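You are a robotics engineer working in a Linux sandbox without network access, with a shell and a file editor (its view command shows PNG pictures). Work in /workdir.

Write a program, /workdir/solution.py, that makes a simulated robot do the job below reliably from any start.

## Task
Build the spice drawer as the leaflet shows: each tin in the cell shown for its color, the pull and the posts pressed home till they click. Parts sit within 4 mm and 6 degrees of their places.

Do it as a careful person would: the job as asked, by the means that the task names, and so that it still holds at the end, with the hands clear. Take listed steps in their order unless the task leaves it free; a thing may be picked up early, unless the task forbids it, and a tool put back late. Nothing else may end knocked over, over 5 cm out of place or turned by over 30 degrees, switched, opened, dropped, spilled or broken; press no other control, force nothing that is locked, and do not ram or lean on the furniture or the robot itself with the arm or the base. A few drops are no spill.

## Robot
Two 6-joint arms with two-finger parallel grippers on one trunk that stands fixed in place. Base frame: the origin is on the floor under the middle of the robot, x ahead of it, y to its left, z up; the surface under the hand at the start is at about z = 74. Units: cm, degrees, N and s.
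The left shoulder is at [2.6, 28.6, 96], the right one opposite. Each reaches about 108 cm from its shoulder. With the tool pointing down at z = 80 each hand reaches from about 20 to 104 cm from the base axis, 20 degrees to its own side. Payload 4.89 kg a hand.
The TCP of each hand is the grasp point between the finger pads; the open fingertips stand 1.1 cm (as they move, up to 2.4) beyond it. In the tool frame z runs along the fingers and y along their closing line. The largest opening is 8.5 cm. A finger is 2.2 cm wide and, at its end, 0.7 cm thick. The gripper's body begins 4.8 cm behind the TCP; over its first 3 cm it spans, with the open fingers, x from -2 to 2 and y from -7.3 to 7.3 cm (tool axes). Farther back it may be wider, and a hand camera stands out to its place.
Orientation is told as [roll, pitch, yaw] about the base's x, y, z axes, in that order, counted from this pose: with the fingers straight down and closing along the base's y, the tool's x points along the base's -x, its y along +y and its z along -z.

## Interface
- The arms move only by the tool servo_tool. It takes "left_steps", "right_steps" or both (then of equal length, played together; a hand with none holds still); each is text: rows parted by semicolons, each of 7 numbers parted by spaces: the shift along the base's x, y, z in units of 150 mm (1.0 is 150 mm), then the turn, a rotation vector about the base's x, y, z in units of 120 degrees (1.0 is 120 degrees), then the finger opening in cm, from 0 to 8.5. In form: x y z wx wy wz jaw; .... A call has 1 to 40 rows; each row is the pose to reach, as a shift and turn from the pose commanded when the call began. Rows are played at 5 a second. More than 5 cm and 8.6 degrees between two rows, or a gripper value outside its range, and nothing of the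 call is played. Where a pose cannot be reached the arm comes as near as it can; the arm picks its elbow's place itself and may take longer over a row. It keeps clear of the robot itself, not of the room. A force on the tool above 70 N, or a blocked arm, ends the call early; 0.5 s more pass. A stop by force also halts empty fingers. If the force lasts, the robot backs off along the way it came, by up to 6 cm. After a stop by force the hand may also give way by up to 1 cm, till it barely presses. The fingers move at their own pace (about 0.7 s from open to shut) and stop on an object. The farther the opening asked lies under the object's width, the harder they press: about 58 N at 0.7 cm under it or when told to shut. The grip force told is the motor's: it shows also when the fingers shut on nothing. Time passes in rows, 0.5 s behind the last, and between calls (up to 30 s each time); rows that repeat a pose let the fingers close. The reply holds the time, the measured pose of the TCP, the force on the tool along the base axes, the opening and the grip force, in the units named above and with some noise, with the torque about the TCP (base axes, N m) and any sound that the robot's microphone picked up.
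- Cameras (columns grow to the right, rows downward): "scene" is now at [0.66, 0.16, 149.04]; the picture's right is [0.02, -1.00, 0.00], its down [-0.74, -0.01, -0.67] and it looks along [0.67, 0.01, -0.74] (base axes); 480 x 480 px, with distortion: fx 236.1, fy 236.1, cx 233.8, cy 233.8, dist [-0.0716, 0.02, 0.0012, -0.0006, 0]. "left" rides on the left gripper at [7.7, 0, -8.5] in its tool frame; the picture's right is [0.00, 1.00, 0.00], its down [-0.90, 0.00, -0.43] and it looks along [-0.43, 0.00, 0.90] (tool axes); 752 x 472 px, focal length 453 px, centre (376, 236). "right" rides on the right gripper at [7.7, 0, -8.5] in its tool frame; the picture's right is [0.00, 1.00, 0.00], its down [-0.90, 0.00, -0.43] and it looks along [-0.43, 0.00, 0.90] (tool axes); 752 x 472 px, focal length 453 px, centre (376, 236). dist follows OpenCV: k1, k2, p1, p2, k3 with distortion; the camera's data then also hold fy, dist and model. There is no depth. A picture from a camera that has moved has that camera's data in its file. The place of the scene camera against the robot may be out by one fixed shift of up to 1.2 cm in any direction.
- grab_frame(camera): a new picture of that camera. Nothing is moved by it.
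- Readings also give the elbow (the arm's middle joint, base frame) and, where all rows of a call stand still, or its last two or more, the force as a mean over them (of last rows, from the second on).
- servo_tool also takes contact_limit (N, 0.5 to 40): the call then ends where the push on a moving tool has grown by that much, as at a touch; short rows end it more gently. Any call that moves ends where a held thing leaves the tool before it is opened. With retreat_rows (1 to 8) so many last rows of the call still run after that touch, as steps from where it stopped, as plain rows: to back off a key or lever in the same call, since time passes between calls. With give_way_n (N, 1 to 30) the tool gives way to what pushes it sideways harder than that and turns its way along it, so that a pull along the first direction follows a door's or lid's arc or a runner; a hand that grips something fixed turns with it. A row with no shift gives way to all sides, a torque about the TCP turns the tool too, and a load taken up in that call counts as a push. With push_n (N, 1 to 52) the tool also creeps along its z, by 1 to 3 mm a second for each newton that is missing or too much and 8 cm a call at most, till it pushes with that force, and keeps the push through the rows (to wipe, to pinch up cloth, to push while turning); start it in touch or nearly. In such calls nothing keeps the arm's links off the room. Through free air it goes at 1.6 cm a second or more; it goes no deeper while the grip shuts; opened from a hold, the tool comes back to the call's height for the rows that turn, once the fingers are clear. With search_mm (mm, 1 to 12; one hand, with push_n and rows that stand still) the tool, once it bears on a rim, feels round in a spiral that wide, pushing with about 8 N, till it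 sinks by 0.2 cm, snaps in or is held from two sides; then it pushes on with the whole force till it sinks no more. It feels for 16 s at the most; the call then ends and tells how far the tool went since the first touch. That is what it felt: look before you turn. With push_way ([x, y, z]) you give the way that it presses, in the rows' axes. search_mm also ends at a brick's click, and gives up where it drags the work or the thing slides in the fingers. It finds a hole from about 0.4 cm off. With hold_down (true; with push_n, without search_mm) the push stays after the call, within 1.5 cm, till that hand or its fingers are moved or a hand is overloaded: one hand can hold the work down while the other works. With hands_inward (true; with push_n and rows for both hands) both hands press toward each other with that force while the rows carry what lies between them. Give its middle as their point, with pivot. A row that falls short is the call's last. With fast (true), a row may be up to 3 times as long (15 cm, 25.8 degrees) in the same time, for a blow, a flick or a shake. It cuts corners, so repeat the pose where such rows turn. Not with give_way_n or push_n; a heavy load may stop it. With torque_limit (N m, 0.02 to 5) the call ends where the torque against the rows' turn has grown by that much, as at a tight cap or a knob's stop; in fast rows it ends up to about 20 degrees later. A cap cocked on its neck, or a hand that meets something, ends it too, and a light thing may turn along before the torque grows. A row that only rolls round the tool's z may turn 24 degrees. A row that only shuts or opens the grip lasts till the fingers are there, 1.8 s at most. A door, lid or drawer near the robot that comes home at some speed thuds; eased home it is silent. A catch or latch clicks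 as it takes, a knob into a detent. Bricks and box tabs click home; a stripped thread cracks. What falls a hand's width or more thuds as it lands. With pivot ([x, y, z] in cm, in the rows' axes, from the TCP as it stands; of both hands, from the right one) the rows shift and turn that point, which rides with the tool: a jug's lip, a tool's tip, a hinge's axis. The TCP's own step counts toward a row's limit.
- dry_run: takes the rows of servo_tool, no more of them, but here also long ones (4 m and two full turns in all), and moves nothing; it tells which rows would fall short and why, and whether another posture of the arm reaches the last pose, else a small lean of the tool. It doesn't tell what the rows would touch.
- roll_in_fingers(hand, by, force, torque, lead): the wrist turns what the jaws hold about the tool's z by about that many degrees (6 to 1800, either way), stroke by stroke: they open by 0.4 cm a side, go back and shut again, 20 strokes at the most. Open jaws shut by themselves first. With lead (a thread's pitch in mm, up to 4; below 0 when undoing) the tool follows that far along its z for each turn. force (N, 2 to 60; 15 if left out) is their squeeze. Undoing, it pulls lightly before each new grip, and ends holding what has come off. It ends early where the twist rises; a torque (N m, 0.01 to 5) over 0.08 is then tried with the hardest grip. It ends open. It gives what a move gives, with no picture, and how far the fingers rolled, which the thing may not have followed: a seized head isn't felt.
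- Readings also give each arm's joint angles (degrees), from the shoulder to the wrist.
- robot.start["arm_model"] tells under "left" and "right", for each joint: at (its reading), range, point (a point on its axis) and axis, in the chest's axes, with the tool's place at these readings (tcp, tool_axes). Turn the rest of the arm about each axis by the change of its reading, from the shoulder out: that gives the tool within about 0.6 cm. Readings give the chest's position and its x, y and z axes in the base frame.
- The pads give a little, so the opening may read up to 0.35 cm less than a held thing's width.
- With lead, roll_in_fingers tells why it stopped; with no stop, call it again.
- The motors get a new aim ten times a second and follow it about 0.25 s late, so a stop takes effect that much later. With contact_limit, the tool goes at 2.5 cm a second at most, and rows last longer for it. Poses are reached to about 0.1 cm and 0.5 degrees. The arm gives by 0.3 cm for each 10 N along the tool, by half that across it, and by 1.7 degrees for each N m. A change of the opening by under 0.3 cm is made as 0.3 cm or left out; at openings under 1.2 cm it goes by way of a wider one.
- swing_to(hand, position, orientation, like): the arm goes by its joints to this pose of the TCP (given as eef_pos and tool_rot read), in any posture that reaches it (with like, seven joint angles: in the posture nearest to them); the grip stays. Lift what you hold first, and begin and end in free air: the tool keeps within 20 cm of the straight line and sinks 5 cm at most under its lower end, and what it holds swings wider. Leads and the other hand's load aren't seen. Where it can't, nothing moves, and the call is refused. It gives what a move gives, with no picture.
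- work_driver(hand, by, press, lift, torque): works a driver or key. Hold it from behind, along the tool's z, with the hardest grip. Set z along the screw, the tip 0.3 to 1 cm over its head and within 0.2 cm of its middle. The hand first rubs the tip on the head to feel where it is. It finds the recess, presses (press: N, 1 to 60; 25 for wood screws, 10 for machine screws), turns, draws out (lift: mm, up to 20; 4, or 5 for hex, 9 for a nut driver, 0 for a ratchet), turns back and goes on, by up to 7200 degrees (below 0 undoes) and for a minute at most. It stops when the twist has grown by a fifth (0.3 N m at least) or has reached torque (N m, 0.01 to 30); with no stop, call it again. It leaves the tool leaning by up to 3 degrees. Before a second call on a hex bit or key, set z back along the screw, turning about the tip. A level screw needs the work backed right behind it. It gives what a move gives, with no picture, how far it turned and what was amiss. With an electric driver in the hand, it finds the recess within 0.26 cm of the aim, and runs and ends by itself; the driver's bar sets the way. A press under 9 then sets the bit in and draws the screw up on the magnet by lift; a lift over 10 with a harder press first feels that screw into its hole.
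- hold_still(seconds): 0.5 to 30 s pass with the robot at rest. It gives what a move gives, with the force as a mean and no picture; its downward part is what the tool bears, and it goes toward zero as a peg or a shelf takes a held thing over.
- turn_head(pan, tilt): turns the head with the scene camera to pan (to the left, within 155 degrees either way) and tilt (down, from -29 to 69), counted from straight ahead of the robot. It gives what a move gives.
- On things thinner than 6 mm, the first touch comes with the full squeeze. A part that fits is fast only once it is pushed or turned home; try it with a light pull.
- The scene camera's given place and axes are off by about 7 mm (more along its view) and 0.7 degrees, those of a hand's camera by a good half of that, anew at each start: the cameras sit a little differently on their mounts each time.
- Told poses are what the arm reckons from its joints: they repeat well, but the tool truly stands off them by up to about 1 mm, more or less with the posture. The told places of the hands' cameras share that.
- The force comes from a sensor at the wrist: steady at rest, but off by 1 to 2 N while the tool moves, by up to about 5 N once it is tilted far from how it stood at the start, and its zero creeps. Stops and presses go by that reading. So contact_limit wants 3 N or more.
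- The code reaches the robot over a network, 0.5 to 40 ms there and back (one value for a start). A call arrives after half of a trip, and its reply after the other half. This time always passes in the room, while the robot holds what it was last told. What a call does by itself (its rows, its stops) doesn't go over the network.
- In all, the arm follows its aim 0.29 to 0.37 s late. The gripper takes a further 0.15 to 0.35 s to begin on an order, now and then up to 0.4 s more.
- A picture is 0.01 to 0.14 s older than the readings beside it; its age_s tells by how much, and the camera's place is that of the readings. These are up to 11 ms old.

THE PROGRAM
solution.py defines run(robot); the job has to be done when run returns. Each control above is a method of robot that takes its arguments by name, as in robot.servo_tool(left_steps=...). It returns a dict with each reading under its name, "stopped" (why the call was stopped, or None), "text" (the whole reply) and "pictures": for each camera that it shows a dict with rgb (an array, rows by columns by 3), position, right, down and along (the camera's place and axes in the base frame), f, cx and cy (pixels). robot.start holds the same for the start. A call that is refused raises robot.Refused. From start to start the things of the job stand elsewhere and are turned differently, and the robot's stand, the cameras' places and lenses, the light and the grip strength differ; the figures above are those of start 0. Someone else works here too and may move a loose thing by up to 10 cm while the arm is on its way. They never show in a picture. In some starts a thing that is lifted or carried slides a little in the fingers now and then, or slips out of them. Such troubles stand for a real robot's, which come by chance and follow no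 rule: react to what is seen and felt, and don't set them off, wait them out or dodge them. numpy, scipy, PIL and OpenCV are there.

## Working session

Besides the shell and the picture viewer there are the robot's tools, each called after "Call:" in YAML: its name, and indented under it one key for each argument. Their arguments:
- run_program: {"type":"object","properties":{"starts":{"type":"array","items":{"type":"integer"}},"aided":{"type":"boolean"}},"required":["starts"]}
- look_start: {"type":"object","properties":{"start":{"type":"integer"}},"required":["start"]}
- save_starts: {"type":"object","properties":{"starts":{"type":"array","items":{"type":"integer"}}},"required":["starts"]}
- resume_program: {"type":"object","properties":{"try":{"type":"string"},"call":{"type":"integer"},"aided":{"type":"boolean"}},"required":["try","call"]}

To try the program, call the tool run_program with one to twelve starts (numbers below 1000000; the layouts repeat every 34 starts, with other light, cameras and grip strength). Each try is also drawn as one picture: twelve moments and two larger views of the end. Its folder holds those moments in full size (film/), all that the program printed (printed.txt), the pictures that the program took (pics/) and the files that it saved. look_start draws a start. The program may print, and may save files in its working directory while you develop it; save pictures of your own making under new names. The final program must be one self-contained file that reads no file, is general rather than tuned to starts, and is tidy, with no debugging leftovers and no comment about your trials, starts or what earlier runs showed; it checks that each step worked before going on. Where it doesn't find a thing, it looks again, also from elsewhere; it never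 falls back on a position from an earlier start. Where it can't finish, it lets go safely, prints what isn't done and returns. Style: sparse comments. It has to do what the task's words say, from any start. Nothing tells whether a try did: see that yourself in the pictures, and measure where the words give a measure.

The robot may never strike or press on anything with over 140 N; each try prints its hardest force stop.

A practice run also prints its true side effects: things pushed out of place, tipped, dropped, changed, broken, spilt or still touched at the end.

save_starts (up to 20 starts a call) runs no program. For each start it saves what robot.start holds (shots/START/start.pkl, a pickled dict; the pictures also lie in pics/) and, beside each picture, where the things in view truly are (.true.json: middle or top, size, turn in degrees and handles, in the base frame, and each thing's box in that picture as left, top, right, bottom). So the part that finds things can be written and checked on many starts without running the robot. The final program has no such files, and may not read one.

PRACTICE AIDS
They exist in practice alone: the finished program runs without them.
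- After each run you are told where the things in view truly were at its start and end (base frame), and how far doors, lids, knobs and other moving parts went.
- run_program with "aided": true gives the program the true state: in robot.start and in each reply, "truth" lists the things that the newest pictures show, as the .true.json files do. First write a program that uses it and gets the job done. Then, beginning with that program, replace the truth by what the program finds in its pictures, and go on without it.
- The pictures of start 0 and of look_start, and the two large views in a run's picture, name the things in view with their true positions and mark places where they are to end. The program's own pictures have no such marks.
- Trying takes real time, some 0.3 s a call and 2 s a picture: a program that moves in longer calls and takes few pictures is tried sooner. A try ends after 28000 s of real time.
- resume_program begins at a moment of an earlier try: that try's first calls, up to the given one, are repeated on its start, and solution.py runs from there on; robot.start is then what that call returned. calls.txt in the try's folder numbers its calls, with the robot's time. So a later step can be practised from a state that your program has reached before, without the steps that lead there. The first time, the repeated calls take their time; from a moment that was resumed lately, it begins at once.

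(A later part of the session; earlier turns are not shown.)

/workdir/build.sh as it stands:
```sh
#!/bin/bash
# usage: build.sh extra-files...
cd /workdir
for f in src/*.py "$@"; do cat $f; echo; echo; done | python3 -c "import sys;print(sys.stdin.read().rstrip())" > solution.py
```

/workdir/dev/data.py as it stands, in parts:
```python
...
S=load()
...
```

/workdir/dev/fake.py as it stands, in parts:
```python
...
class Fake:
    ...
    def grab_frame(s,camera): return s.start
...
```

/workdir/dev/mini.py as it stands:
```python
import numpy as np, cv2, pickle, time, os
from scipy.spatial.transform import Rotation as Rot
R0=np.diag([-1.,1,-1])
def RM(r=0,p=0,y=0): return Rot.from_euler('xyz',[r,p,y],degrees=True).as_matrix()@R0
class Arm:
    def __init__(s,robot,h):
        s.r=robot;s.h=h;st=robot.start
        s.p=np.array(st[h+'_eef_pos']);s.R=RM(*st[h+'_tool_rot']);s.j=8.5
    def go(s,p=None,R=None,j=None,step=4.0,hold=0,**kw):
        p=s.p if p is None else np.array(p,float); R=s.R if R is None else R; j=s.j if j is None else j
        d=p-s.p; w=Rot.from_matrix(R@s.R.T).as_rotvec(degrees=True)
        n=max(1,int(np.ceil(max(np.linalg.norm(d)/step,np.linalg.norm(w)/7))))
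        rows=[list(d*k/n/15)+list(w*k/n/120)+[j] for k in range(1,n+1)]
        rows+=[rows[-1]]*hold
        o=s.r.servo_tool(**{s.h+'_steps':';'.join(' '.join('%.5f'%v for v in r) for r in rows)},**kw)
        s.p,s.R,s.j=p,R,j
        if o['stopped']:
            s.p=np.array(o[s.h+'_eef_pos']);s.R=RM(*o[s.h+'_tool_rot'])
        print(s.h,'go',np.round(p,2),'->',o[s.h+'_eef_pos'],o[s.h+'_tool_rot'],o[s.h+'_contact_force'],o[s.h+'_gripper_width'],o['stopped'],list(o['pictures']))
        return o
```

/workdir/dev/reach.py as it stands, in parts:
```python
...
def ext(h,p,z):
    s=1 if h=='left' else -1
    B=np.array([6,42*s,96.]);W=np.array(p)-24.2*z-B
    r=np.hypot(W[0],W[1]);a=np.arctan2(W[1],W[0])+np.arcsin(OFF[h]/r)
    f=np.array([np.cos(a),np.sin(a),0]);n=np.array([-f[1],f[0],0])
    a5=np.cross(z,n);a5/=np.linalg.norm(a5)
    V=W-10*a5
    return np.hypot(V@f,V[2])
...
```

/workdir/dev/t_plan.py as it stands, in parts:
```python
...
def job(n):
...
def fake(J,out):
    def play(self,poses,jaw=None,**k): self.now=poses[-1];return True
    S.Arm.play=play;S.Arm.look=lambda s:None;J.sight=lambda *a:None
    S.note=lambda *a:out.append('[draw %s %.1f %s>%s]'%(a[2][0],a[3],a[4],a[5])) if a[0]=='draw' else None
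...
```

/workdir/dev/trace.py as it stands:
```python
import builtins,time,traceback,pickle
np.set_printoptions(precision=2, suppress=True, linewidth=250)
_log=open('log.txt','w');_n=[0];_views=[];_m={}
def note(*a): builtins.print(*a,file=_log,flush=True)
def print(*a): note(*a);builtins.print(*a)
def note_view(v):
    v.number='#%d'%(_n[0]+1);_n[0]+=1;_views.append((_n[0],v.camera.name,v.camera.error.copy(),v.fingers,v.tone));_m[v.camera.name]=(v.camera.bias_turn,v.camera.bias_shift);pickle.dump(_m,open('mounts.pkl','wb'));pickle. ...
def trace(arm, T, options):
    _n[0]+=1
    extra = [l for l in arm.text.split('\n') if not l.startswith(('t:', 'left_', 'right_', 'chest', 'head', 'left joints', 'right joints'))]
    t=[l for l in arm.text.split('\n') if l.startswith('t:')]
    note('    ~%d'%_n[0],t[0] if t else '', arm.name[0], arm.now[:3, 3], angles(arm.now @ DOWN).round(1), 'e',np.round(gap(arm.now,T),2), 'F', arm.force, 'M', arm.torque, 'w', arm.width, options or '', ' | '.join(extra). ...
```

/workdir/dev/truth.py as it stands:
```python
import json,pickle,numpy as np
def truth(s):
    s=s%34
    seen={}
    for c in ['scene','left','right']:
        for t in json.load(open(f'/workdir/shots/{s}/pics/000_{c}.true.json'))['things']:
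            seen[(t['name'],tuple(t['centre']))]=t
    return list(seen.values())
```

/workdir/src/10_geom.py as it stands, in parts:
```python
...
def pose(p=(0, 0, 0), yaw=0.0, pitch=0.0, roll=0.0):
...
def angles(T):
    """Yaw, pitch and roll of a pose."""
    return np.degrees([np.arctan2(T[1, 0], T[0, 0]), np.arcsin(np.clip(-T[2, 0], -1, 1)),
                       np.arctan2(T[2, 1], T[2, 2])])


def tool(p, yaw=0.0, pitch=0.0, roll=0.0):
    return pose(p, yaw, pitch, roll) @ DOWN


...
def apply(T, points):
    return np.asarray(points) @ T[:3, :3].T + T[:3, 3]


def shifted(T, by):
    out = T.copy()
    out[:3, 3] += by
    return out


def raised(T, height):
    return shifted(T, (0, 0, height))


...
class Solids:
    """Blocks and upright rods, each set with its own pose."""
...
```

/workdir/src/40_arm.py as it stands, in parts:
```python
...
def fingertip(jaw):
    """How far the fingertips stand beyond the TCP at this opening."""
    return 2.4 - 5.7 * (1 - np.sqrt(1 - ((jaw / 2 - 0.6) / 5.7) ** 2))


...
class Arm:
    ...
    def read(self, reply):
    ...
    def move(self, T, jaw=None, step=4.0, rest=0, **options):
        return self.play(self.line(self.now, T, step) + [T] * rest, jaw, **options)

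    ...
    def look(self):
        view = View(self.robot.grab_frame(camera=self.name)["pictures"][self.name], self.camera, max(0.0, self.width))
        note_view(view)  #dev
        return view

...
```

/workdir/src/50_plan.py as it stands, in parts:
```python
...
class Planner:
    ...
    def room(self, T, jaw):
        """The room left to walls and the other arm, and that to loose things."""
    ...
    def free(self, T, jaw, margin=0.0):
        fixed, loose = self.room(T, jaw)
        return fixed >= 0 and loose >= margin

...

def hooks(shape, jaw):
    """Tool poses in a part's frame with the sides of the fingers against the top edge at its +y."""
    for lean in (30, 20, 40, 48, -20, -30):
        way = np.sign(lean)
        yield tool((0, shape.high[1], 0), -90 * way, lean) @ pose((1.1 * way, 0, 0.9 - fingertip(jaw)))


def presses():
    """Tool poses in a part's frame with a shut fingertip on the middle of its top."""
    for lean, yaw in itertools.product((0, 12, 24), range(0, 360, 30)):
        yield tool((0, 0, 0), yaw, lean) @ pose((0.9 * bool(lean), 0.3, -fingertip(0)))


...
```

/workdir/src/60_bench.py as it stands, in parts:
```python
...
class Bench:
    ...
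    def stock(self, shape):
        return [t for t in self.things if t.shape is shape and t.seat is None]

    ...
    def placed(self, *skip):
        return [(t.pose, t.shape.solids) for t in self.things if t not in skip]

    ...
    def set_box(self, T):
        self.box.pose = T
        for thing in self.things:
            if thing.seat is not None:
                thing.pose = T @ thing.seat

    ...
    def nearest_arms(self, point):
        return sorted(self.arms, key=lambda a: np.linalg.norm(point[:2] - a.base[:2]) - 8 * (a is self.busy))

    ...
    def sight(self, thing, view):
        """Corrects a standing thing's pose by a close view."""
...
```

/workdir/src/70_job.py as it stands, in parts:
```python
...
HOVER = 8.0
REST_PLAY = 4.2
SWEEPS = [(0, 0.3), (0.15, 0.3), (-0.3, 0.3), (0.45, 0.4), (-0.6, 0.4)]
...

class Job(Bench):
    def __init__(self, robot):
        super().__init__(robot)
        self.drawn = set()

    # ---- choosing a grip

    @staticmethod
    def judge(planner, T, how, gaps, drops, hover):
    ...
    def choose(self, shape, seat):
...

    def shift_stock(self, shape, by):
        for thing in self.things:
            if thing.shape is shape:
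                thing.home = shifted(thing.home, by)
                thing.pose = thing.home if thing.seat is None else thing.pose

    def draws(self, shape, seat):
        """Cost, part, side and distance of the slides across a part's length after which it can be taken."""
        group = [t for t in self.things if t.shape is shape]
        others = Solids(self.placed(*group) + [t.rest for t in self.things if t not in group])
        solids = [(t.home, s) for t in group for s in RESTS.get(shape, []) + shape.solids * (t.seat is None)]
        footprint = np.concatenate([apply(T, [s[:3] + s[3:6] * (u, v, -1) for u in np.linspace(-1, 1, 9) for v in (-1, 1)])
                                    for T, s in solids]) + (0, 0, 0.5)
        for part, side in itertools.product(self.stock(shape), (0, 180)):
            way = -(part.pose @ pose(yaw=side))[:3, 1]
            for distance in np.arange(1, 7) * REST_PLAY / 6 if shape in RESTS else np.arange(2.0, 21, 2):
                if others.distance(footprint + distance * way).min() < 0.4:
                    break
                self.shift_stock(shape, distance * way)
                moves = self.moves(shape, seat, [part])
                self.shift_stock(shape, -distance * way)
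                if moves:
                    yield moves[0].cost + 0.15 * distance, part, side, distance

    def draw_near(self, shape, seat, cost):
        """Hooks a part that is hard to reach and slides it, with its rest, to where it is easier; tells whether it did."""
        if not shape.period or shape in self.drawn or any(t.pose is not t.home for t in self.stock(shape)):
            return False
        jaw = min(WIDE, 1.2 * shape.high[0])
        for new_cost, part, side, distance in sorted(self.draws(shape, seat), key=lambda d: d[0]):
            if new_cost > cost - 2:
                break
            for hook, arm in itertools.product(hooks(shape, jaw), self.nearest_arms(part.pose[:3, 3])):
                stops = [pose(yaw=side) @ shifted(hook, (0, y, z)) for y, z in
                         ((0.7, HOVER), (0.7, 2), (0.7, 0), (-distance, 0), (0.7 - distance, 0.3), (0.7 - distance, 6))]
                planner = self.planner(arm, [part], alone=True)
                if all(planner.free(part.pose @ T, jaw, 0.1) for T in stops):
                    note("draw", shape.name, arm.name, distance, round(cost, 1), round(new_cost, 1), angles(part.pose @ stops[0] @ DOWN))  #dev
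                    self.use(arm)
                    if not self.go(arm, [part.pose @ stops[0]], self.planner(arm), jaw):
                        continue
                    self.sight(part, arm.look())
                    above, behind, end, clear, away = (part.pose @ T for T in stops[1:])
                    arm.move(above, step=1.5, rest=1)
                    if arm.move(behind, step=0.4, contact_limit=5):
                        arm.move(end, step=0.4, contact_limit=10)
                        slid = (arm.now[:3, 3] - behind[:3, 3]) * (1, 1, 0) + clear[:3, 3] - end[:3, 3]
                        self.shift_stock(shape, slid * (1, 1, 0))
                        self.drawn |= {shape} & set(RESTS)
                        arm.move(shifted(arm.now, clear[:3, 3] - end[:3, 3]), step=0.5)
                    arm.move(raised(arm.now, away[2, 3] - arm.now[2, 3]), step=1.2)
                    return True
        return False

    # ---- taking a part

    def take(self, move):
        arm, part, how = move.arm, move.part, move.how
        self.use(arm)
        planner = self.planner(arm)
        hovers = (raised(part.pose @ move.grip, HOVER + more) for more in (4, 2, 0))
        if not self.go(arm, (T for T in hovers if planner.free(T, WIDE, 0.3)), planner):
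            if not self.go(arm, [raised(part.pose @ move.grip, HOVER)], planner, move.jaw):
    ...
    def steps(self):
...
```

```bash
cd /workdir && python3 - <<'E'
p='src/70_job.py';s=open(p).read()
i=s.index('    def draws(');j=s.index('    # ---- taking a part')
s=s[:i]+'''    def draws(self, shape, seat):
        """Cost, part, side and distance of the slides across a part's length after which it can be taken."""
        group = [t for t in self.things if t.shape is shape]
        empty = [t for t in self.stock(POST_RACK) if not self.stock(POST)]
        full = Solids(self.placed(*group, *empty) + [t.rest for t in self.things if t not in group and t.seat is None])
        light = Solids([(t.pose, t.shape.solids) for t in empty] + [t.rest for t in self.things if t not in group])
        solids = [(t.home, s) for t in group for s in RESTS.get(shape, []) + shape.solids * (t.seat is None)]
        footprint = np.concatenate([apply(T, [s[:3] + s[3:6] * (u, v, -1) for u in np.linspace(-1, 1, 9) for v in (-1, 1)])
                                    for T, s in solids]) + (0, 0, 0.5)
        distances = np.arange(REST_PLAY - self.drawn[shape], 0.5, -0.6)[::-1] if shape in RESTS else np.arange(2.0, 21, 2)
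        for part, side in itertools.product(self.stock(shape), (0, 180)):
            way, tight = -(part.pose @ pose(yaw=side))[:3, 1], 1.5
            for distance in distances:
                points = footprint + distance * way
                if full.distance(points).min() < 0.1 or shape not in RESTS and light.distance(points).min() < 0.5:
                    break
                self.shift_stock(shape, distance * way)
                moves = self.moves(shape, seat, [part])
                self.shift_stock(shape, -distance * way)
                if moves:
                    yield moves[0].cost + 0.1 * distance + tight + (light.distance(points).min() < 0), part, side, distance
                    tight /= 2

    def draw_near(self, shape, seat, cost):
        """Hooks a part that is hard to reach and slides it, with its rest, to where it is easier; tells whether it did."""
        if not shape.period or any(t.pose is not t.home for t in self.stock(shape)):
            return False
        jaw = min(WIDE, 1.2 * shape.high[0])
        for new_cost, part, side, distance in sorted(self.draws(shape, seat), key=lambda d: d[0]):
            if new_cost > cost - 1.5:
                break
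            for hook, arm in itertools.product(hooks(shape, jaw), self.nearest_arms(part.pose[:3, 3])):
                stops = [pose(yaw=side) @ shifted(hook, (0, y, z)) for y, z in
                         ((0.7, HOVER), (0.7, 2), (0.7, 0), (-distance, 0), (0.7 - distance, 6))]
                planner = self.planner(arm, [part], alone=True)
                if not all(planner.free(part.pose @ T, jaw, 0.1) for T in stops):
                    continue
                note("draw", shape.name, arm.name, distance, round(cost, 1), round(new_cost, 1), angles(part.pose @ stops[0] @ DOWN))  #dev
                self.use(arm)
                if self.go(arm, [part.pose @ stops[0]], self.planner(arm), jaw):
                    self.sight(part, arm.look())
                    self.draw(arm, shape, *(part.pose @ T for T in stops[1:4]))
                    return True
        return False

    def draw(self, arm, shape, above, behind, end):
        way = (end - behind)[:3, 3] / gap(end, behind)[0]
        arm.move(above, step=1.5, rest=1)
        if arm.move(behind, step=0.4, contact_limit=5):
            arm.move(end, step=0.4, contact_limit=10)
            slid = max(0, (arm.now - behind)[:3, 3] @ way - 0.7)
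            self.shift_stock(shape, slid * way)
            self.drawn[shape] += slid
            arm.move(shifted(arm.now, -0.7 * way), step=0.5)
        arm.move(raised(arm.now, 6), step=1.2)

'''+s[j:]
s=s.replace("self.drawn = set()","self.drawn = dict.fromkeys(STOCK, 0.0)")
open(p,'w').write(s)
E
cd dev; cat > t_x.py <<'E'
from t_plan import *
for n,SH in ((11,S.PULL),(14,S.PULL),(33,S.LONG)):
    J=job(n);out=[];fake(J,out)
    for sh,seat in J.steps():
        try: m=J.choose(sh,seat)
        except S.Trouble:
            print(n,sh.name,out,J.leaflet[:2,3],[(round(c,1),s,d) for c,p,s,d in J.draws(sh,seat)])
            part=J.stock(sh)[0];jaw=min(8.5,1.2*sh.high[0])
            for side in (0,180):
              for hook in S.hooks(sh,jaw):
                print(side,S.angles(hook@S.DOWN)[1].round(),[np.round(J.planner(a,[part],alone=True).room(S.raised(part.pose@S.pose(yaw=side)@hook,h),jaw),1).tolist() for a in J.arms for h in (0,8)])
            break
        else: m.part.seat=m.seat;J.use(m.arm)
        J.set_box(J.box.pose)
E
python3 t_x.py;python3 t_plan.py 5 22 31
```

```text
11 pull [] [98.924  3.981] [(np.float64(12.0), 180, np.float64(6.0)), (np.float64(10.0), 180, np.float64(8.0)), (np.float64(7.0), 180, np.float64(10.0)), (np.float64(5.6), 180, np.float64(12.0)), (np.float64(4.8), 180, np.float64(14.0)), (np.float64(3.7), 180, np.float64(16.0)), (np.float64(3.0), 180, np.float64(18.0)), (np.float64(2.8), 180, np.float64(20.0))]
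0 30.0 [[-inf, -inf], [-inf, -inf], [-inf, -inf], [-inf, -inf]]
0 20.0 [[-inf, -inf], [-inf, -inf], [-inf, -inf], [-inf, -inf]]
0 40.0 [[-inf, -inf], [-inf, -inf], [-inf, -inf], [-inf, -inf]]
0 48.0 [[-inf, -inf], [-inf, -inf], [-inf, -inf], [-inf, -inf]]
0 -20.0 [[-inf, -inf], [-inf, -inf], [-inf, -inf], [-inf, -inf]]
0 -30.0 [[-inf, -inf], [-inf, -inf], [-inf, -inf], [-inf, -inf]]
180 30.0 [[-inf, -inf], [-inf, -inf], [-inf, -inf], [-inf, -inf]]
180 20.0 [[-inf, -inf], [-inf, -inf], [-inf, -inf], [-inf, -inf]]
180 40.0 [[-inf, -inf], [-inf, -inf], [-inf, -inf], [-inf, -inf]]
180 48.0 [[-inf, -inf], [-inf, -inf], [-inf, -inf], [-0.3, 5.5]]
180 -20.0 [[-inf, -inf], [-inf, -inf], [-inf, -inf], [-inf, -inf]]
180 -30.0 [[-inf, -inf], [-inf, -inf], [-inf, -inf], [-inf, -inf]]
14 pull [] [97.7  0.5] [(np.float64(5.1), 0, np.float64(2.0)), (np.float64(2.8), 0, np.float64(4.0)), (np.float64(2.0), 0, np.float64(6.0)), (np.float64(1.4), 0, np.float64(8.0)), (np.float64(1.5), 0, np.float64(10.0)), (np.float64(1.6), 0, np.float64(12.0))]
0 30.0 [[-inf, -inf], [-inf, -inf], [-0.1, 10.4], [3.2, 13.0]]
0 20.0 [[-inf, -inf], [-inf, -inf], [-0.3, 11.1], [2.7, 13.3]]
0 40.0 [[-inf, -inf], [-inf, -inf], [0.1, 8.9], [3.3, 12.8]]
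0 48.0 [[-inf, -inf], [-inf, -inf], [0.3, 5.7], [3.4, 12.6]]
0 -20.0 [[-inf, -inf], [-inf, -inf], [-0.3, 8.6], [2.7, 13.3]]
0 -30.0 [[-inf, -inf], [-inf, -inf], [-0.1, 6.8], [3.2, 12.5]]
180 30.0 [[-inf, -inf], [-inf, -inf], [-inf, -inf], [-inf, -inf]]
180 20.0 [[-inf, -inf], [-inf, -inf], [-inf, -inf], [-inf, -inf]]
180 40.0 [[-inf, -inf], [-inf, -inf], [-inf, -inf], [-inf, -inf]]
180 48.0 [[-inf, -inf], [-inf, -inf], [-inf, -inf], [-inf, -inf]]
180 -20.0 [[-inf, -inf], [-inf, -inf], [-inf, -inf], [-inf, -inf]]
180 -30.0 [[-inf, -inf], [-inf, -inf], [-inf, -inf], [-inf, -inf]]
5 lL15/0(4) lR30/3(7) bR30(5) [draw r 4.2 inf>2.6] 6s
22 [draw r 3.0 inf>1.4] ra:NONE 12s
31 [draw l 3.6 10.5>7.1] lL22/6(6) lR38/6(9) bR30(5) pR32(4) [draw r 4.2 inf>7.6] rR-20(6) 9s
```

```bash
cd /workdir && sed -n '/===== pull/,$p' runs/013_start32/log.txt | head -5 | cut -c1-200; cat dev/mini.py > solution.py && cat >> solution.py <<'E'

def run(robot):
    import builtins
    a=Arm(robot,'left')
    def rep(tag,o): builtins.print('>>',tag,o['left_eef_pos'],o['left_contact_force'],o['left_gripper_width'],o['stopped'])
    yaw=58-90+180;lean=35
    R=RM(0,lean,yaw)
    c=np.array([95.7,29.7,75.85])
    tcp=c-R@np.array([-1.1,0,2.0])
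    a.go(a.p+[0,0,3]);rep('hover',a.go(tcp+[0,0,10],R,5.0,hold=2))
    rep('near',a.go(tcp+[0,0,1.0],step=1.5,hold=2))
    rep('touch',a.go(tcp-[0,0,0.5],step=0.3,contact_limit=4))
    rep('rest',a.go(hold=3))
    d=np.array([np.cos(np.radians(yaw)),np.sin(np.radians(yaw)),0])
    for k in range(3): rep('drag',a.go(a.p+2*d,step=0.4,hold=2))
    a.go(a.p+[0,0,6]);robot.grab_frame(camera='left')
E
sed -i "s/^        print(s.h,'go'.*$//" solution.py
```

```text
===== pull
chose pull left 3.3 grip [0. 0. 1.] [180.  -0.   0.] put [-0.2  -0.01 -0.01] 5.8 0
    ~180 t: 313.8 l [95.82 29.79 84.85] [-121.7    0.3   -0.3] e [0.09 0.43] F [-0.2  0.3  0.3] M [-0.03 -0.02  0.01] w 8.51  
sight pull #181 q 0.51 n 53 col 0.13 [-0.03  0.07 -0.44]
    ~182 t: 315.6 l [95.71 29.72 79.65] [-122.1    0.2    0.2] e [0.05 0.3 ] F [0.  0.4 0.4] M [-0.04  0.02  0.01] w 5.85  
```

Call:
resume_program:
  try: "013_start32"
  call: 179

```text
start 32: the program ran to its end; ended at 328 s after 10 calls; force stops 0; side effects: none; picture: runs/015_start32/film.png
truly, at the start (base frame, cm): spice drawer box middle [68.6, 4.9, 77.1], turned -90.0 degrees; long divider middle [86.7, -1.2, 77.3], turned -88.0 degrees; long divider middle [90.3, -1.1, 77.3], turned -88.0 degrees; short divider middle [76.9, 44.1, 77.3], turned -19.0 degrees; short divider middle [75.7, 40.5, 77.3], turned -19.0 degrees; short divider middle [74.5, 36.9, 77.3], turned -19.0 degrees; slotted drawer front middle [74.0, 27.2, 80.6], turned -90.0 degrees; paprika tin middle [71.4, -48.0, 77.9], turned -136.0 degrees; basil tin middle [71.9, -23.7, 77.9], turned -84.0 degrees; curry tin middle [63.5, -18.6, 77.9], turned -84.0 degrees; salt tin middle [62.4, -27.8, 77.9], turned -143.0 degrees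; gallery rail middle [75.1, -36.1, 76.1], turned -2.0 degrees; gallery rail middle [75.0, -40.3, 76.1], turned -2.0 degrees; edge pull middle [95.7, 29.7, 74.9], turned 148.0 degrees; rail post middle [81.5, -14.4, 78.1], turned -89.0 degrees; rail post middle [81.6, -18.6, 78.1], turned -89.0 degrees
truly, at the end (base frame, cm): spice drawer box middle [68.6, 4.9, 77.1], turned -90.0 degrees; long divider middle [65.3, 4.4, 77.5], turned -90.0 degrees; long divider middle [71.9, 4.4, 77.5], turned -90.0 degrees; short divider middle [68.6, 11.0, 77.5], turned 0.0 degrees; short divider middle [68.6, 4.4, 77.5], turned 0.0 degrees; short divider middle [68.6, -2.2, 77.5], turned 0.0 degrees; slotted drawer front middle [68.6, 19.9, 80.2], turned -90.0 degrees; paprika tin middle [71.4, -48.0, 77.9], turned -136.0 degrees; basil tin middle [71.9, -23.7, 77.9], turned -84.0 degrees; curry tin middle [63.5, -18.6, 77.9], turned -84.0 degrees; salt tin middle [62.4, -27.8, 77.9], turned -143.0 degrees; gallery rail middle [75.1, -36.1, 76.1], turned -2.0 degrees; gallery rail middle [75.0, -40.3, 76.1], turned -2.0 degrees; edge pull middle [95.5, 29.9, 74.9], turned 149.0 degrees; rail post middle [81.6, -18.6, 78.1], turned -89.0 degrees; rail post middle [81.7, -22.8, 78.1], turned -89.0 degrees
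>> hover [95.49, 29.88, 88.11] [-0.1, 1.1, -0.8] 5.05 None
>> near [95.49, 29.88, 79.06] [0.2, 1.1, -0.5] 5.05 None
>> touch [95.49, 29.88, 78.24] [0.6, 1.3, 0.2] 5.05 stopped in row 5 (left hand): the force on the tool changed by as much as was asked; the commanded pose now lies on the row's line, as far along as the tool got
>> rest [95.49, 29.88, 78.25] [0.1, 1.4, 0.1] 5.05 None
>> drag [93.85, 30.9, 78.23] [1.2, 0.9, 1.1] 5.05 None
>> drag [92.08, 31.96, 78.23] [0.5, 0.8, -1.0] 5.05 None
>> drag [90.42, 33.03, 78.23] [0.6, 0.8, -0.8] 5.05 None
```

```bash
cd /workdir && sed -i "s/rep('rest',a.go(hold=3))/rep('rest',a.go(a.p-[0,0,0.3],hold=3))/" solution.py
```

```text
(no output)
```

Call:
resume_program:
  try: "013_start32"
  call: 179

```text
start 32: the program ran to its end; ended at 328 s after 10 calls; force stops 0; side effects: none; picture: runs/016_start32/film.png
truly, at the start (base frame, cm): spice drawer box middle [68.6, 4.9, 77.1], turned -90.0 degrees; long divider middle [86.7, -1.2, 77.3], turned -88.0 degrees; long divider middle [90.3, -1.1, 77.3], turned -88.0 degrees; short divider middle [76.9, 44.1, 77.3], turned -19.0 degrees; short divider middle [75.7, 40.5, 77.3], turned -19.0 degrees; short divider middle [74.5, 36.9, 77.3], turned -19.0 degrees; slotted drawer front middle [74.0, 27.2, 80.6], turned -90.0 degrees; paprika tin middle [71.4, -48.0, 77.9], turned -136.0 degrees; basil tin middle [71.9, -23.7, 77.9], turned -84.0 degrees; curry tin middle [63.5, -18.6, 77.9], turned -84.0 degrees; salt tin middle [62.4, -27.8, 77.9], turned -143.0 degrees; gallery rail middle [75.1, -36.1, 76.1], turned -2.0 degrees; gallery rail middle [75.0, -40.3, 76.1], turned -2.0 degrees; edge pull middle [95.7, 29.7, 74.9], turned 148.0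 degrees; rail post middle [81.5, -14.4, 78.1], turned -89.0 degrees; rail post middle [81.6, -18.6, 78.1], turned -89.0 degrees
truly, at the end (base frame, cm): spice drawer box middle [68.6, 4.9, 77.1], turned -90.0 degrees; long divider middle [65.3, 4.4, 77.5], turned -90.0 degrees; long divider middle [71.9, 4.4, 77.5], turned -90.0 degrees; short divider middle [68.6, 11.0, 77.5], turned 0.0 degrees; short divider middle [68.6, 4.4, 77.5], turned 0.0 degrees; short divider middle [68.6, -2.2, 77.5], turned 0.0 degrees; slotted drawer front middle [68.6, 19.9, 80.2], turned -90.0 degrees; paprika tin middle [71.4, -48.0, 77.9], turned -136.0 degrees; basil tin middle [71.9, -23.7, 77.9], turned -84.0 degrees; curry tin middle [63.5, -18.6, 77.9], turned -84.0 degrees; salt tin middle [62.4, -27.8, 77.9], turned -143.0 degrees; gallery rail middle [75.1, -36.1, 76.1], turned -2.0 degrees; gallery rail middle [75.0, -40.3, 76.1], turned -2.0 degrees; edge pull middle [91.8, 32.3, 74.9], turned 149.0 degrees; rail post middle [81.6, -18.6, 78.1], turned -89.0 degrees; rail post middle [81.7, -22.8, 78.1], turned -89.0 degrees
>> hover [95.54, 29.89, 88.09] [-0.1, 1.2, -0.6] 5.05 None
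>> near [95.56, 29.86, 79.13] [0.3, 1.1, -0.5] 5.05 None
>> touch [95.57, 29.89, 78.23] [0.4, 1.1, -0.1] 5.05 stopped in row 5 (left hand): the force on the tool changed by as much as was asked; the commanded pose now lies on the row's line, as far along as the tool got
>> rest [95.57, 29.89, 78.22] [-0.5, 1.2, 4.6] 5.05 None
>> drag [93.9, 30.86, 78.22] [2.3, -0.1, 4.8] 5.05 None
>> drag [92.19, 31.91, 78.22] [2.6, -0.1, 4.3] 5.05 None
>> drag [90.49, 33.05, 78.22] [2.4, -0.4, 5.2] 5.05 None
```

```bash
cd /workdir && python3 - <<'E'
p='src/50_plan.py';s=open(p).read()
i=s.index('def hooks(');j=s.index('def presses(')
s=s[:i]+'''def hooks(jaw):
    """Tool poses with the sides of the fingers against an edge along x, to draw it towards -y."""
    for lean in (30, 20, 40, 50, -20, -30):
        way = np.sign(lean)
        yield tool((0, 0, 0), -90 * way, lean) @ pose((1.1 * way, 0, 0.9 - fingertip(jaw)))


'''+s[j:]
open(p,'w').write(s)
p='src/70_job.py';s=open(p).read()
i=s.index('    def shift_stock(');j=s.index('    # ---- taking a part')
s=s[:i]+'''    def move_stock(self, shape, change):
        for thing in self.things:
            if thing.shape is shape:
                thing.home = change @ thing.home
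                thing.pose = thing.home if thing.seat is None else thing.pose

    def draws(self, shape, seat):
        """The cost of fitting a part after each way to draw it along, with that way."""
        group = [t for t in self.things if t.shape is shape]
        empty = [t for t in self.stock(POST_RACK) if not self.stock(POST)]
        full = Solids(self.placed(*group, *empty) + [t.rest for t in self.things if t not in group and t.seat is None])
        light = Solids([(t.pose, t.shape.solids) for t in empty] + [t.rest for t in self.things if t not in group])
        solids = [(t.home, s) for t in group for s in RESTS.get(shape, []) + shape.solids * (t.seat is None)]
        footprint = np.concatenate([apply(T, [s[:3] + s[3:6] * (u, v, -1) for u in np.linspace(-1, 1, 9) for v in (-1, 1)])
                                    for T, s in solids]) + (0, 0, 0.5)
        if shape in RESTS:
            distances, skews = np.arange(REST_PLAY - self.drawn[shape], 0.5, -0.6)[::-1], (0,)
        else:
            distances, skews = np.arange(2.0, 21, 2), (0, 25, -25)
        for part, side, skew in itertools.product(self.stock(shape), (0, 180), skews):
            tight = 1.5
            for distance in distances:
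                draw = Draw(part, side, skew, distance)
                points = apply(draw.change(distance), footprint)
                if full.distance(points).min() < 0.1 or shape not in RESTS and light.distance(points).min() < 0.5:
                    break
                self.move_stock(shape, draw.change(distance))
                moves = self.moves(shape, seat, [part])
                self.move_stock(shape, inv(draw.change(distance)))
                if moves:
                    yield moves[0].cost + 0.1 * distance + tight + bool(skew) + (light.distance(points).min() < 0), draw
                    tight /= 2

    def draw_near(self, shape, seat, cost):
        """Hooks a part that is hard to reach and slides it, with its rest, to where it is easier; tells whether it did."""
        if not shape.period or any(t.pose is not t.home for t in self.stock(shape)):
            return False
        for new_cost, draw in sorted(self.draws(shape, seat), key=lambda d: d[0]):
            for hook, arm in itertools.product(hooks(draw.jaw), self.nearest_arms(draw.part.pose[:3, 3])):
                planner, stops = self.planner(arm, [draw.part], alone=True), draw.stops(hook)
                if new_cost < cost - 1.5 and all(min(planner.room(T, draw.jaw)) > -0.25 for T in stops):
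                    note("draw", shape.name, arm.name, draw.distance, round(cost, 1), round(new_cost, 1), angles(stops[0] @ DOWN), draw.skew)  #dev
                    self.use(arm)
                    if self.go(arm, stops[:1], self.planner(arm), draw.jaw):
                        self.pull_along(arm, draw, hook)
                        return True
        return False

    def pull_along(self, arm, draw, hook):
        self.sight(draw.part, arm.look())
        _, above, behind, end = draw.stops(hook)
        way = (end - behind)[:3, 3] / gap(end, behind)[0]
        arm.move(above, step=1.5, rest=1)
        if arm.move(behind, step=0.4, contact_limit=5):
            arm.move(end, step=0.4, contact_limit=10)
            slid = max(0, draw.distance - gap(arm.now, end)[0])
            self.move_stock(draw.part.shape, draw.change(slid))
            self.drawn[draw.part.shape] += slid
            arm.move(shifted(arm.now, -0.7 * way), step=0.5)
        arm.move(raised(arm.now, 6), step=1.2)

'''+s[j:]
s=s.replace('''class Job(Bench):''','''class Draw:
    """One way to slide a part across its length, by two fingers behind one side; with skew it turns by so much."""

    def __init__(self, part, side, skew, distance):
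        self.part, self.skew, self.distance = part, skew, distance
        self.jaw = WIDE if part.shape in RESTS else 3.0
        self.edge = pose(yaw=side) @ pose((-1.2 * np.sign(skew), part.shape.high[1], 0))
        self.start = part.pose @ self.edge

    def change(self, distance):
        return self.start @ pose(yaw=self.skew) @ pose((0, -distance, 0)) @ inv(self.start)

    def stops(self, hook):
        frame = self.part.pose @ self.edge @ pose(yaw=self.skew)
        return [frame @ shifted(hook, (2 * np.sign(self.skew), y, z))
                for y, z in ((0.6, HOVER), (0.6, 2), (0.6, 0), (-self.distance, 0))]


class Job(Bench):''')
open(p,'w').write(s)
E
cd dev; (OMP_NUM_THREADS=1 python3 t_plan.py  11 14 29 > ../tmp/p1.txt 2>&1 &  OMP_NUM_THREADS=1 python3 t_plan.py 22 33 > ../tmp/p2.txt 2>&1; wait); cat ../tmp/p1.txt ../tmp/p2.txt
```

```text
11 lL15/3(4) lL30/1(5) pu:NONE yR30(4) 6s
src:1229: RuntimeWarning: overflow encountered in matmul
src:106: RuntimeWarning: invalid value encountered in matmul
src:1298: RuntimeWarning: overflow encountered in matmul
src:1298: RuntimeWarning: invalid value encountered in matmul
Traceback (most recent call last):
  File "/workdir/dev/t_plan.py", line 27, in <module>
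    try: m=J.choose(sh,seat)
           ~~~~~~~~^^^^^^^^^
  File "src", line 1283, in choose
  File "src", line 1332, in draw_near
  File "src", line 1322, in draws
  File "src", line 1266, in moves
  File "src", line 1247, in judge
  File "src", line 735, in posture
ValueError: cannot convert float NaN to integer
22 ra:NONE ra:NONE 17s
33 lL30/3(8) [draw r 1.8 inf>9.0] lL38/3(8) fR20(6) pL20(5) bR20(4) 12s
```

```bash
cd /workdir && python3 - <<'E'
p='src/70_job.py';s=open(p).read()
s=s.replace('''                self.move_stock(shape, draw.change(distance))
                moves = self.moves(shape, seat, [part])
                self.move_stock(shape, inv(draw.change(distance)))
''','''                self.move_stock(shape, draw.change(distance))
                moves = self.moves(shape, seat, [part])
                for thing, was in zip(group, before):
                    thing.pose, thing.home = was
''').replace('''        for part, side, skew in itertools.product(self.stock(shape), (0, 180), skews):''','''        before = [(t.pose, t.home) for t in group]
        for part, side, skew in itertools.product(self.stock(shape), (0, 180), skews):''')
open(p,'w').write(s)
E
cd dev; cat > t_x.py <<'E'
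from t_plan import *
for n in map(int,sys.argv[1:]):
    J=job(n);out=[];fake(J,out)
    for sh,seat in J.steps():
        try: m=J.choose(sh,seat)
        except S.Trouble:
            D=sorted(J.draws(sh,seat),key=lambda d:d[0])
            print(n,sh.name,out,J.table[:2,3],[p.pose[:2,3] for p in J.stock(sh)],len(J.moves(sh,seat,J.stock(sh))),[(round(float(c),1),d.skew,round(float(d.distance),1)) for c,d in D[:9]])
            for c,d in D[:3]:
              for hook in S.hooks(d.jaw):
                print(d.skew,S.angles(hook@S.DOWN)[1].round(),[np.round(J.planner(a,[d.part],alone=True).room(T,d.jaw),1).tolist() for a in J.nearest_arms(d.part.pose[:3,3])[:1] for T in d.stops(hook)])
            break
        else: m.part.seat=m.seat;J.use(m.arm)
        J.set_box(J.box.pose)
    else: print(n,out)
E
python3 t_x.py 11 14 22 29 | grep -v '\[\[-inf, -inf\], \[-inf, -inf\], \[-inf, -inf\]'
```

```text
11 pull [] [88.757  3.981] [array([108.8,  34.2])] 0 [(2.8, 0, 20.0), (3.0, 0, 18.0), (3.7, 0, 16.0), (4.2, -25, 18.0), (4.2, -25, 20.0), (4.8, -25, 16.0), (4.8, 0, 14.0), (5.6, 0, 12.0), (6.3, -25, 14.0)]
0 50.0 [[-0.4, 5.0], [-0.8, 2.9], [-inf, -inf], [1.4, -4.8]]
0 50.0 [[-0.4, 5.0], [-0.8, 2.9], [-inf, -inf], [1.4, -4.4]]
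0 50.0 [[-0.4, 5.0], [-0.8, 2.9], [-inf, -inf], [1.4, -3.7]]
14 pull [] [87.7  0.5] [array([97.3, 26.7])] 0 [(1.4, 0, 8.0), (1.5, 0, 10.0), (1.6, 0, 12.0), (2.0, 0, 6.0), (2.7, 25, 8.0), (2.8, 0, 4.0), (2.8, 25, 6.0), (2.8, 25, 10.0), (3.0, -25, 18.0)]
0 30.0 [[2.0, 13.8], [-0.2, 11.9], [-0.6, 10.9], [1.2, 5.3]]
0 20.0 [[2.0, 14.3], [-0.4, 12.9], [-0.6, 12.1], [1.1, 6.8]]
0 40.0 [[2.2, 13.4], [0.0, 10.4], [-0.5, 9.3], [1.3, 3.6]]
0 50.0 [[2.4, 12.7], [0.2, 7.0], [-0.4, 5.0], [1.4, 2.1]]
0 -20.0 [[2.0, 14.3], [-0.4, 10.4], [-0.6, 9.1], [1.1, 4.7]]
0 -30.0 [[2.0, 13.0], [-0.2, 8.4], [-0.6, 7.3], [1.2, 2.6]]
0 30.0 [[2.0, 13.8], [-0.2, 11.9], [-0.6, 10.9], [1.2, 4.4]]
0 20.0 [[2.0, 14.3], [-0.4, 12.9], [-0.6, 12.1], [1.1, 5.9]]
0 40.0 [[2.2, 13.4], [0.0, 10.4], [-0.5, 9.3], [1.3, 2.7]]
0 50.0 [[2.4, 12.7], [0.2, 7.0], [-0.4, 5.0], [1.4, 1.0]]
0 -20.0 [[2.0, 14.3], [-0.4, 10.4], [-0.6, 9.1], [1.1, 4.4]]
0 -30.0 [[2.0, 13.0], [-0.2, 8.4], [-0.6, 7.3], [1.2, 2.4]]
0 30.0 [[2.0, 13.8], [-0.2, 11.9], [-0.6, 10.9], [1.2, 3.8]]
0 20.0 [[2.0, 14.3], [-0.4, 12.9], [-0.6, 12.1], [1.1, 4.7]]
0 40.0 [[2.2, 13.4], [0.0, 10.4], [-0.5, 9.3], [1.3, 2.2]]
0 50.0 [[2.4, 12.7], [0.2, 7.0], [-0.4, 5.0], [1.4, 0.6]]
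0 -20.0 [[2.0, 14.3], [-0.4, 10.4], [-0.6, 9.1], [1.1, 4.4]]
0 -30.0 [[2.0, 13.0], [-0.2, 8.4], [-0.6, 7.3], [1.2, 2.6]]
22 rail ['[draw r 3.0 inf>1.4]'] [88.7  0.5] [array([ 69.191, -47.507])] 0 []
29 ['[draw l 8.0 inf>2.0]']
```

```bash
cd /workdir && python3 - <<'E'
p='src/70_job.py';s=open(p).read()
s=s.replace('''        self.edge = pose(yaw=side) @ pose((-1.2 * np.sign(skew), part.shape.high[1], 0))
''','''        self.arm = (self.jaw / 2 + 0.5) * np.sign(skew)
        self.edge = pose(yaw=side) @ pose((-0.5 * self.arm, part.shape.high[1], 0))
''').replace("shifted(hook, (2 * np.sign(self.skew), y, z))","shifted(hook, (self.arm, y, z))").replace("self.arm = (self.jaw","self.lever = (self.jaw").replace("-0.5 * self.arm,","-0.5 * self.lever,").replace("(self.arm, y, z)","(self.lever, y, z)")
s=s.replace('''        if shape in RESTS:
            distances, skews = np.arange(REST_PLAY - self.drawn[shape], 0.5, -0.6)[::-1], (0,)
        else:
            distances, skews = np.arange(2.0, 21, 2), (0, 25, -25)
''','''        distances, skews = (np.arange(1.2, 5.5, 0.6), (0, 15, -15)) if shape in RESTS else (np.arange(2.0, 21, 2), (0, 25, -25))
        middle = shifted(group[0].home, (group[-1].home - group[0].home)[:3, 3] / 2)
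''').replace('''                if full.distance(points).min() < 0.1 or shape not in RESTS and light.distance(points).min() < 0.5:
                    break
''','''                astray = np.greater(gap(draw.change(distance) @ middle, inv(self.drawn[shape]) @ middle), REST_PLAY).any()
                if full.distance(points).min() < 0.1 or (astray if shape in RESTS else light.distance(points).min() < 0.5):
                    break
''').replace("REST_PLAY = 4.2","REST_PLAY = (4.3, 20.0)").replace("dict.fromkeys(STOCK, 0.0)","dict.fromkeys(STOCK, np.eye(4))").replace("self.drawn[draw.part.shape] += slid","self.drawn[draw.part.shape] = draw.change(slid) @ self.drawn[draw.part.shape]")
open(p,'w').write(s)
E
cd dev; sed -i 's/for c,d in D\[:3\]:/for c,d in [x for x in D if x[1].skew][:4]:/' t_x.py; python3 t_x.py 11 22 | grep -v '\[\[-inf, -inf\], \[-inf, -inf\], \[-inf, -inf\]'
```

```text
11 pull [] [88.757  3.981] [array([108.8,  34.2])] 0 [(2.8, 0, 20.0), (3.0, 0, 18.0), (3.7, 0, 16.0), (4.2, -25, 18.0), (4.2, -25, 20.0), (4.7, -25, 16.0), (4.8, 0, 14.0), (5.6, 0, 12.0), (6.3, -25, 14.0)]
22 ['[draw r 3.6 inf>1.5]', '[draw r 1.2 inf>3.4]']
```

```bash
cd /workdir/dev; cat > t_x2.py <<'E'
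from t_plan import *
from reach import ext
J=job(11);part=J.stock(S.PULL)[0]
for skew in (25,0,-10,-25,-40):
    d=S.Draw(part,180,skew,10)
    row=[]
    for lean in (30,40,50,60,70):
        T=d.stops(S.tool((0,0,0),-90,lean)@S.pose((1.1,0,0.9-S.fingertip(3))))[2]
        row.append(81.7-ext('left',T[:3,3],T[:3,2]))
    print(skew,np.round(row,1),T[:3,3],S.angles(T@S.DOWN))
for yaw in (160,180,200,220):
  print(yaw,[round(81.7-ext('left',np.array([108.8,34.2,76.5]),S.tool((0,0,0),yaw,l)[:3,2]),1) for l in (30,40,50,60)])
E
python3 t_x2.py
```

```text
25 [-7.4 -6.  -5.4 -5.8 -7.5] [111.4    34.253  77.372] [-132.   70.    0.]
0 [-3.4 -1.2  0.   0.2 -0.7] [110.212  34.799  77.372] [-157.   70.    0.]
-10 [-2.6 -0.2  1.3  1.7  1.1] [110.133  35.888  77.372] [-167.   70.    0.]
-25 [-2.6 -0.   1.7  2.2  1.7] [110.644  36.033  77.372] [178.  70.   0.]
-40 [-3.3 -0.7  0.9  1.4  0.7] [111.174  36.042  77.372] [163.  70.   0.]
160 [np.float64(0.0), np.float64(2.2), np.float64(3.5), np.float64(3.6)]
180 [np.float64(0.2), np.float64(2.5), np.float64(3.7), np.float64(3.9)]
200 [np.float64(-0.8), np.float64(1.1), np.float64(2.1), np.float64(2.0)]
220 [np.float64(-3.0), np.float64(-1.7), np.float64(-1.1), np.float64(-1.7)]
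```

```bash
cd /workdir && sed -i 's/(np.arange(2.0, 21, 2), (0, 25, -25))/(np.arange(2.0, 21, 2), (0, 10, -10, 32, -32))/' src/70_job.py && sed -i 's/for lean in (30, 20, 40, 50, -20, -30):/for lean in (30, 20, 40, 48, 55, -20, -30):/' src/50_plan.py && cd dev && python3 t_x.py 11 | grep -v '\[\[-inf, -inf\], \[-inf, -inf\], \[-inf, -inf\]'; cd ..; ./build.sh dev/trace.py; python3 -m pyflakes solution.py 2>/dev/null | head; python3 -c "import solution" && rm -f log.txt
```

```text
11 ['[draw l 18.0 inf>3.7]']
```

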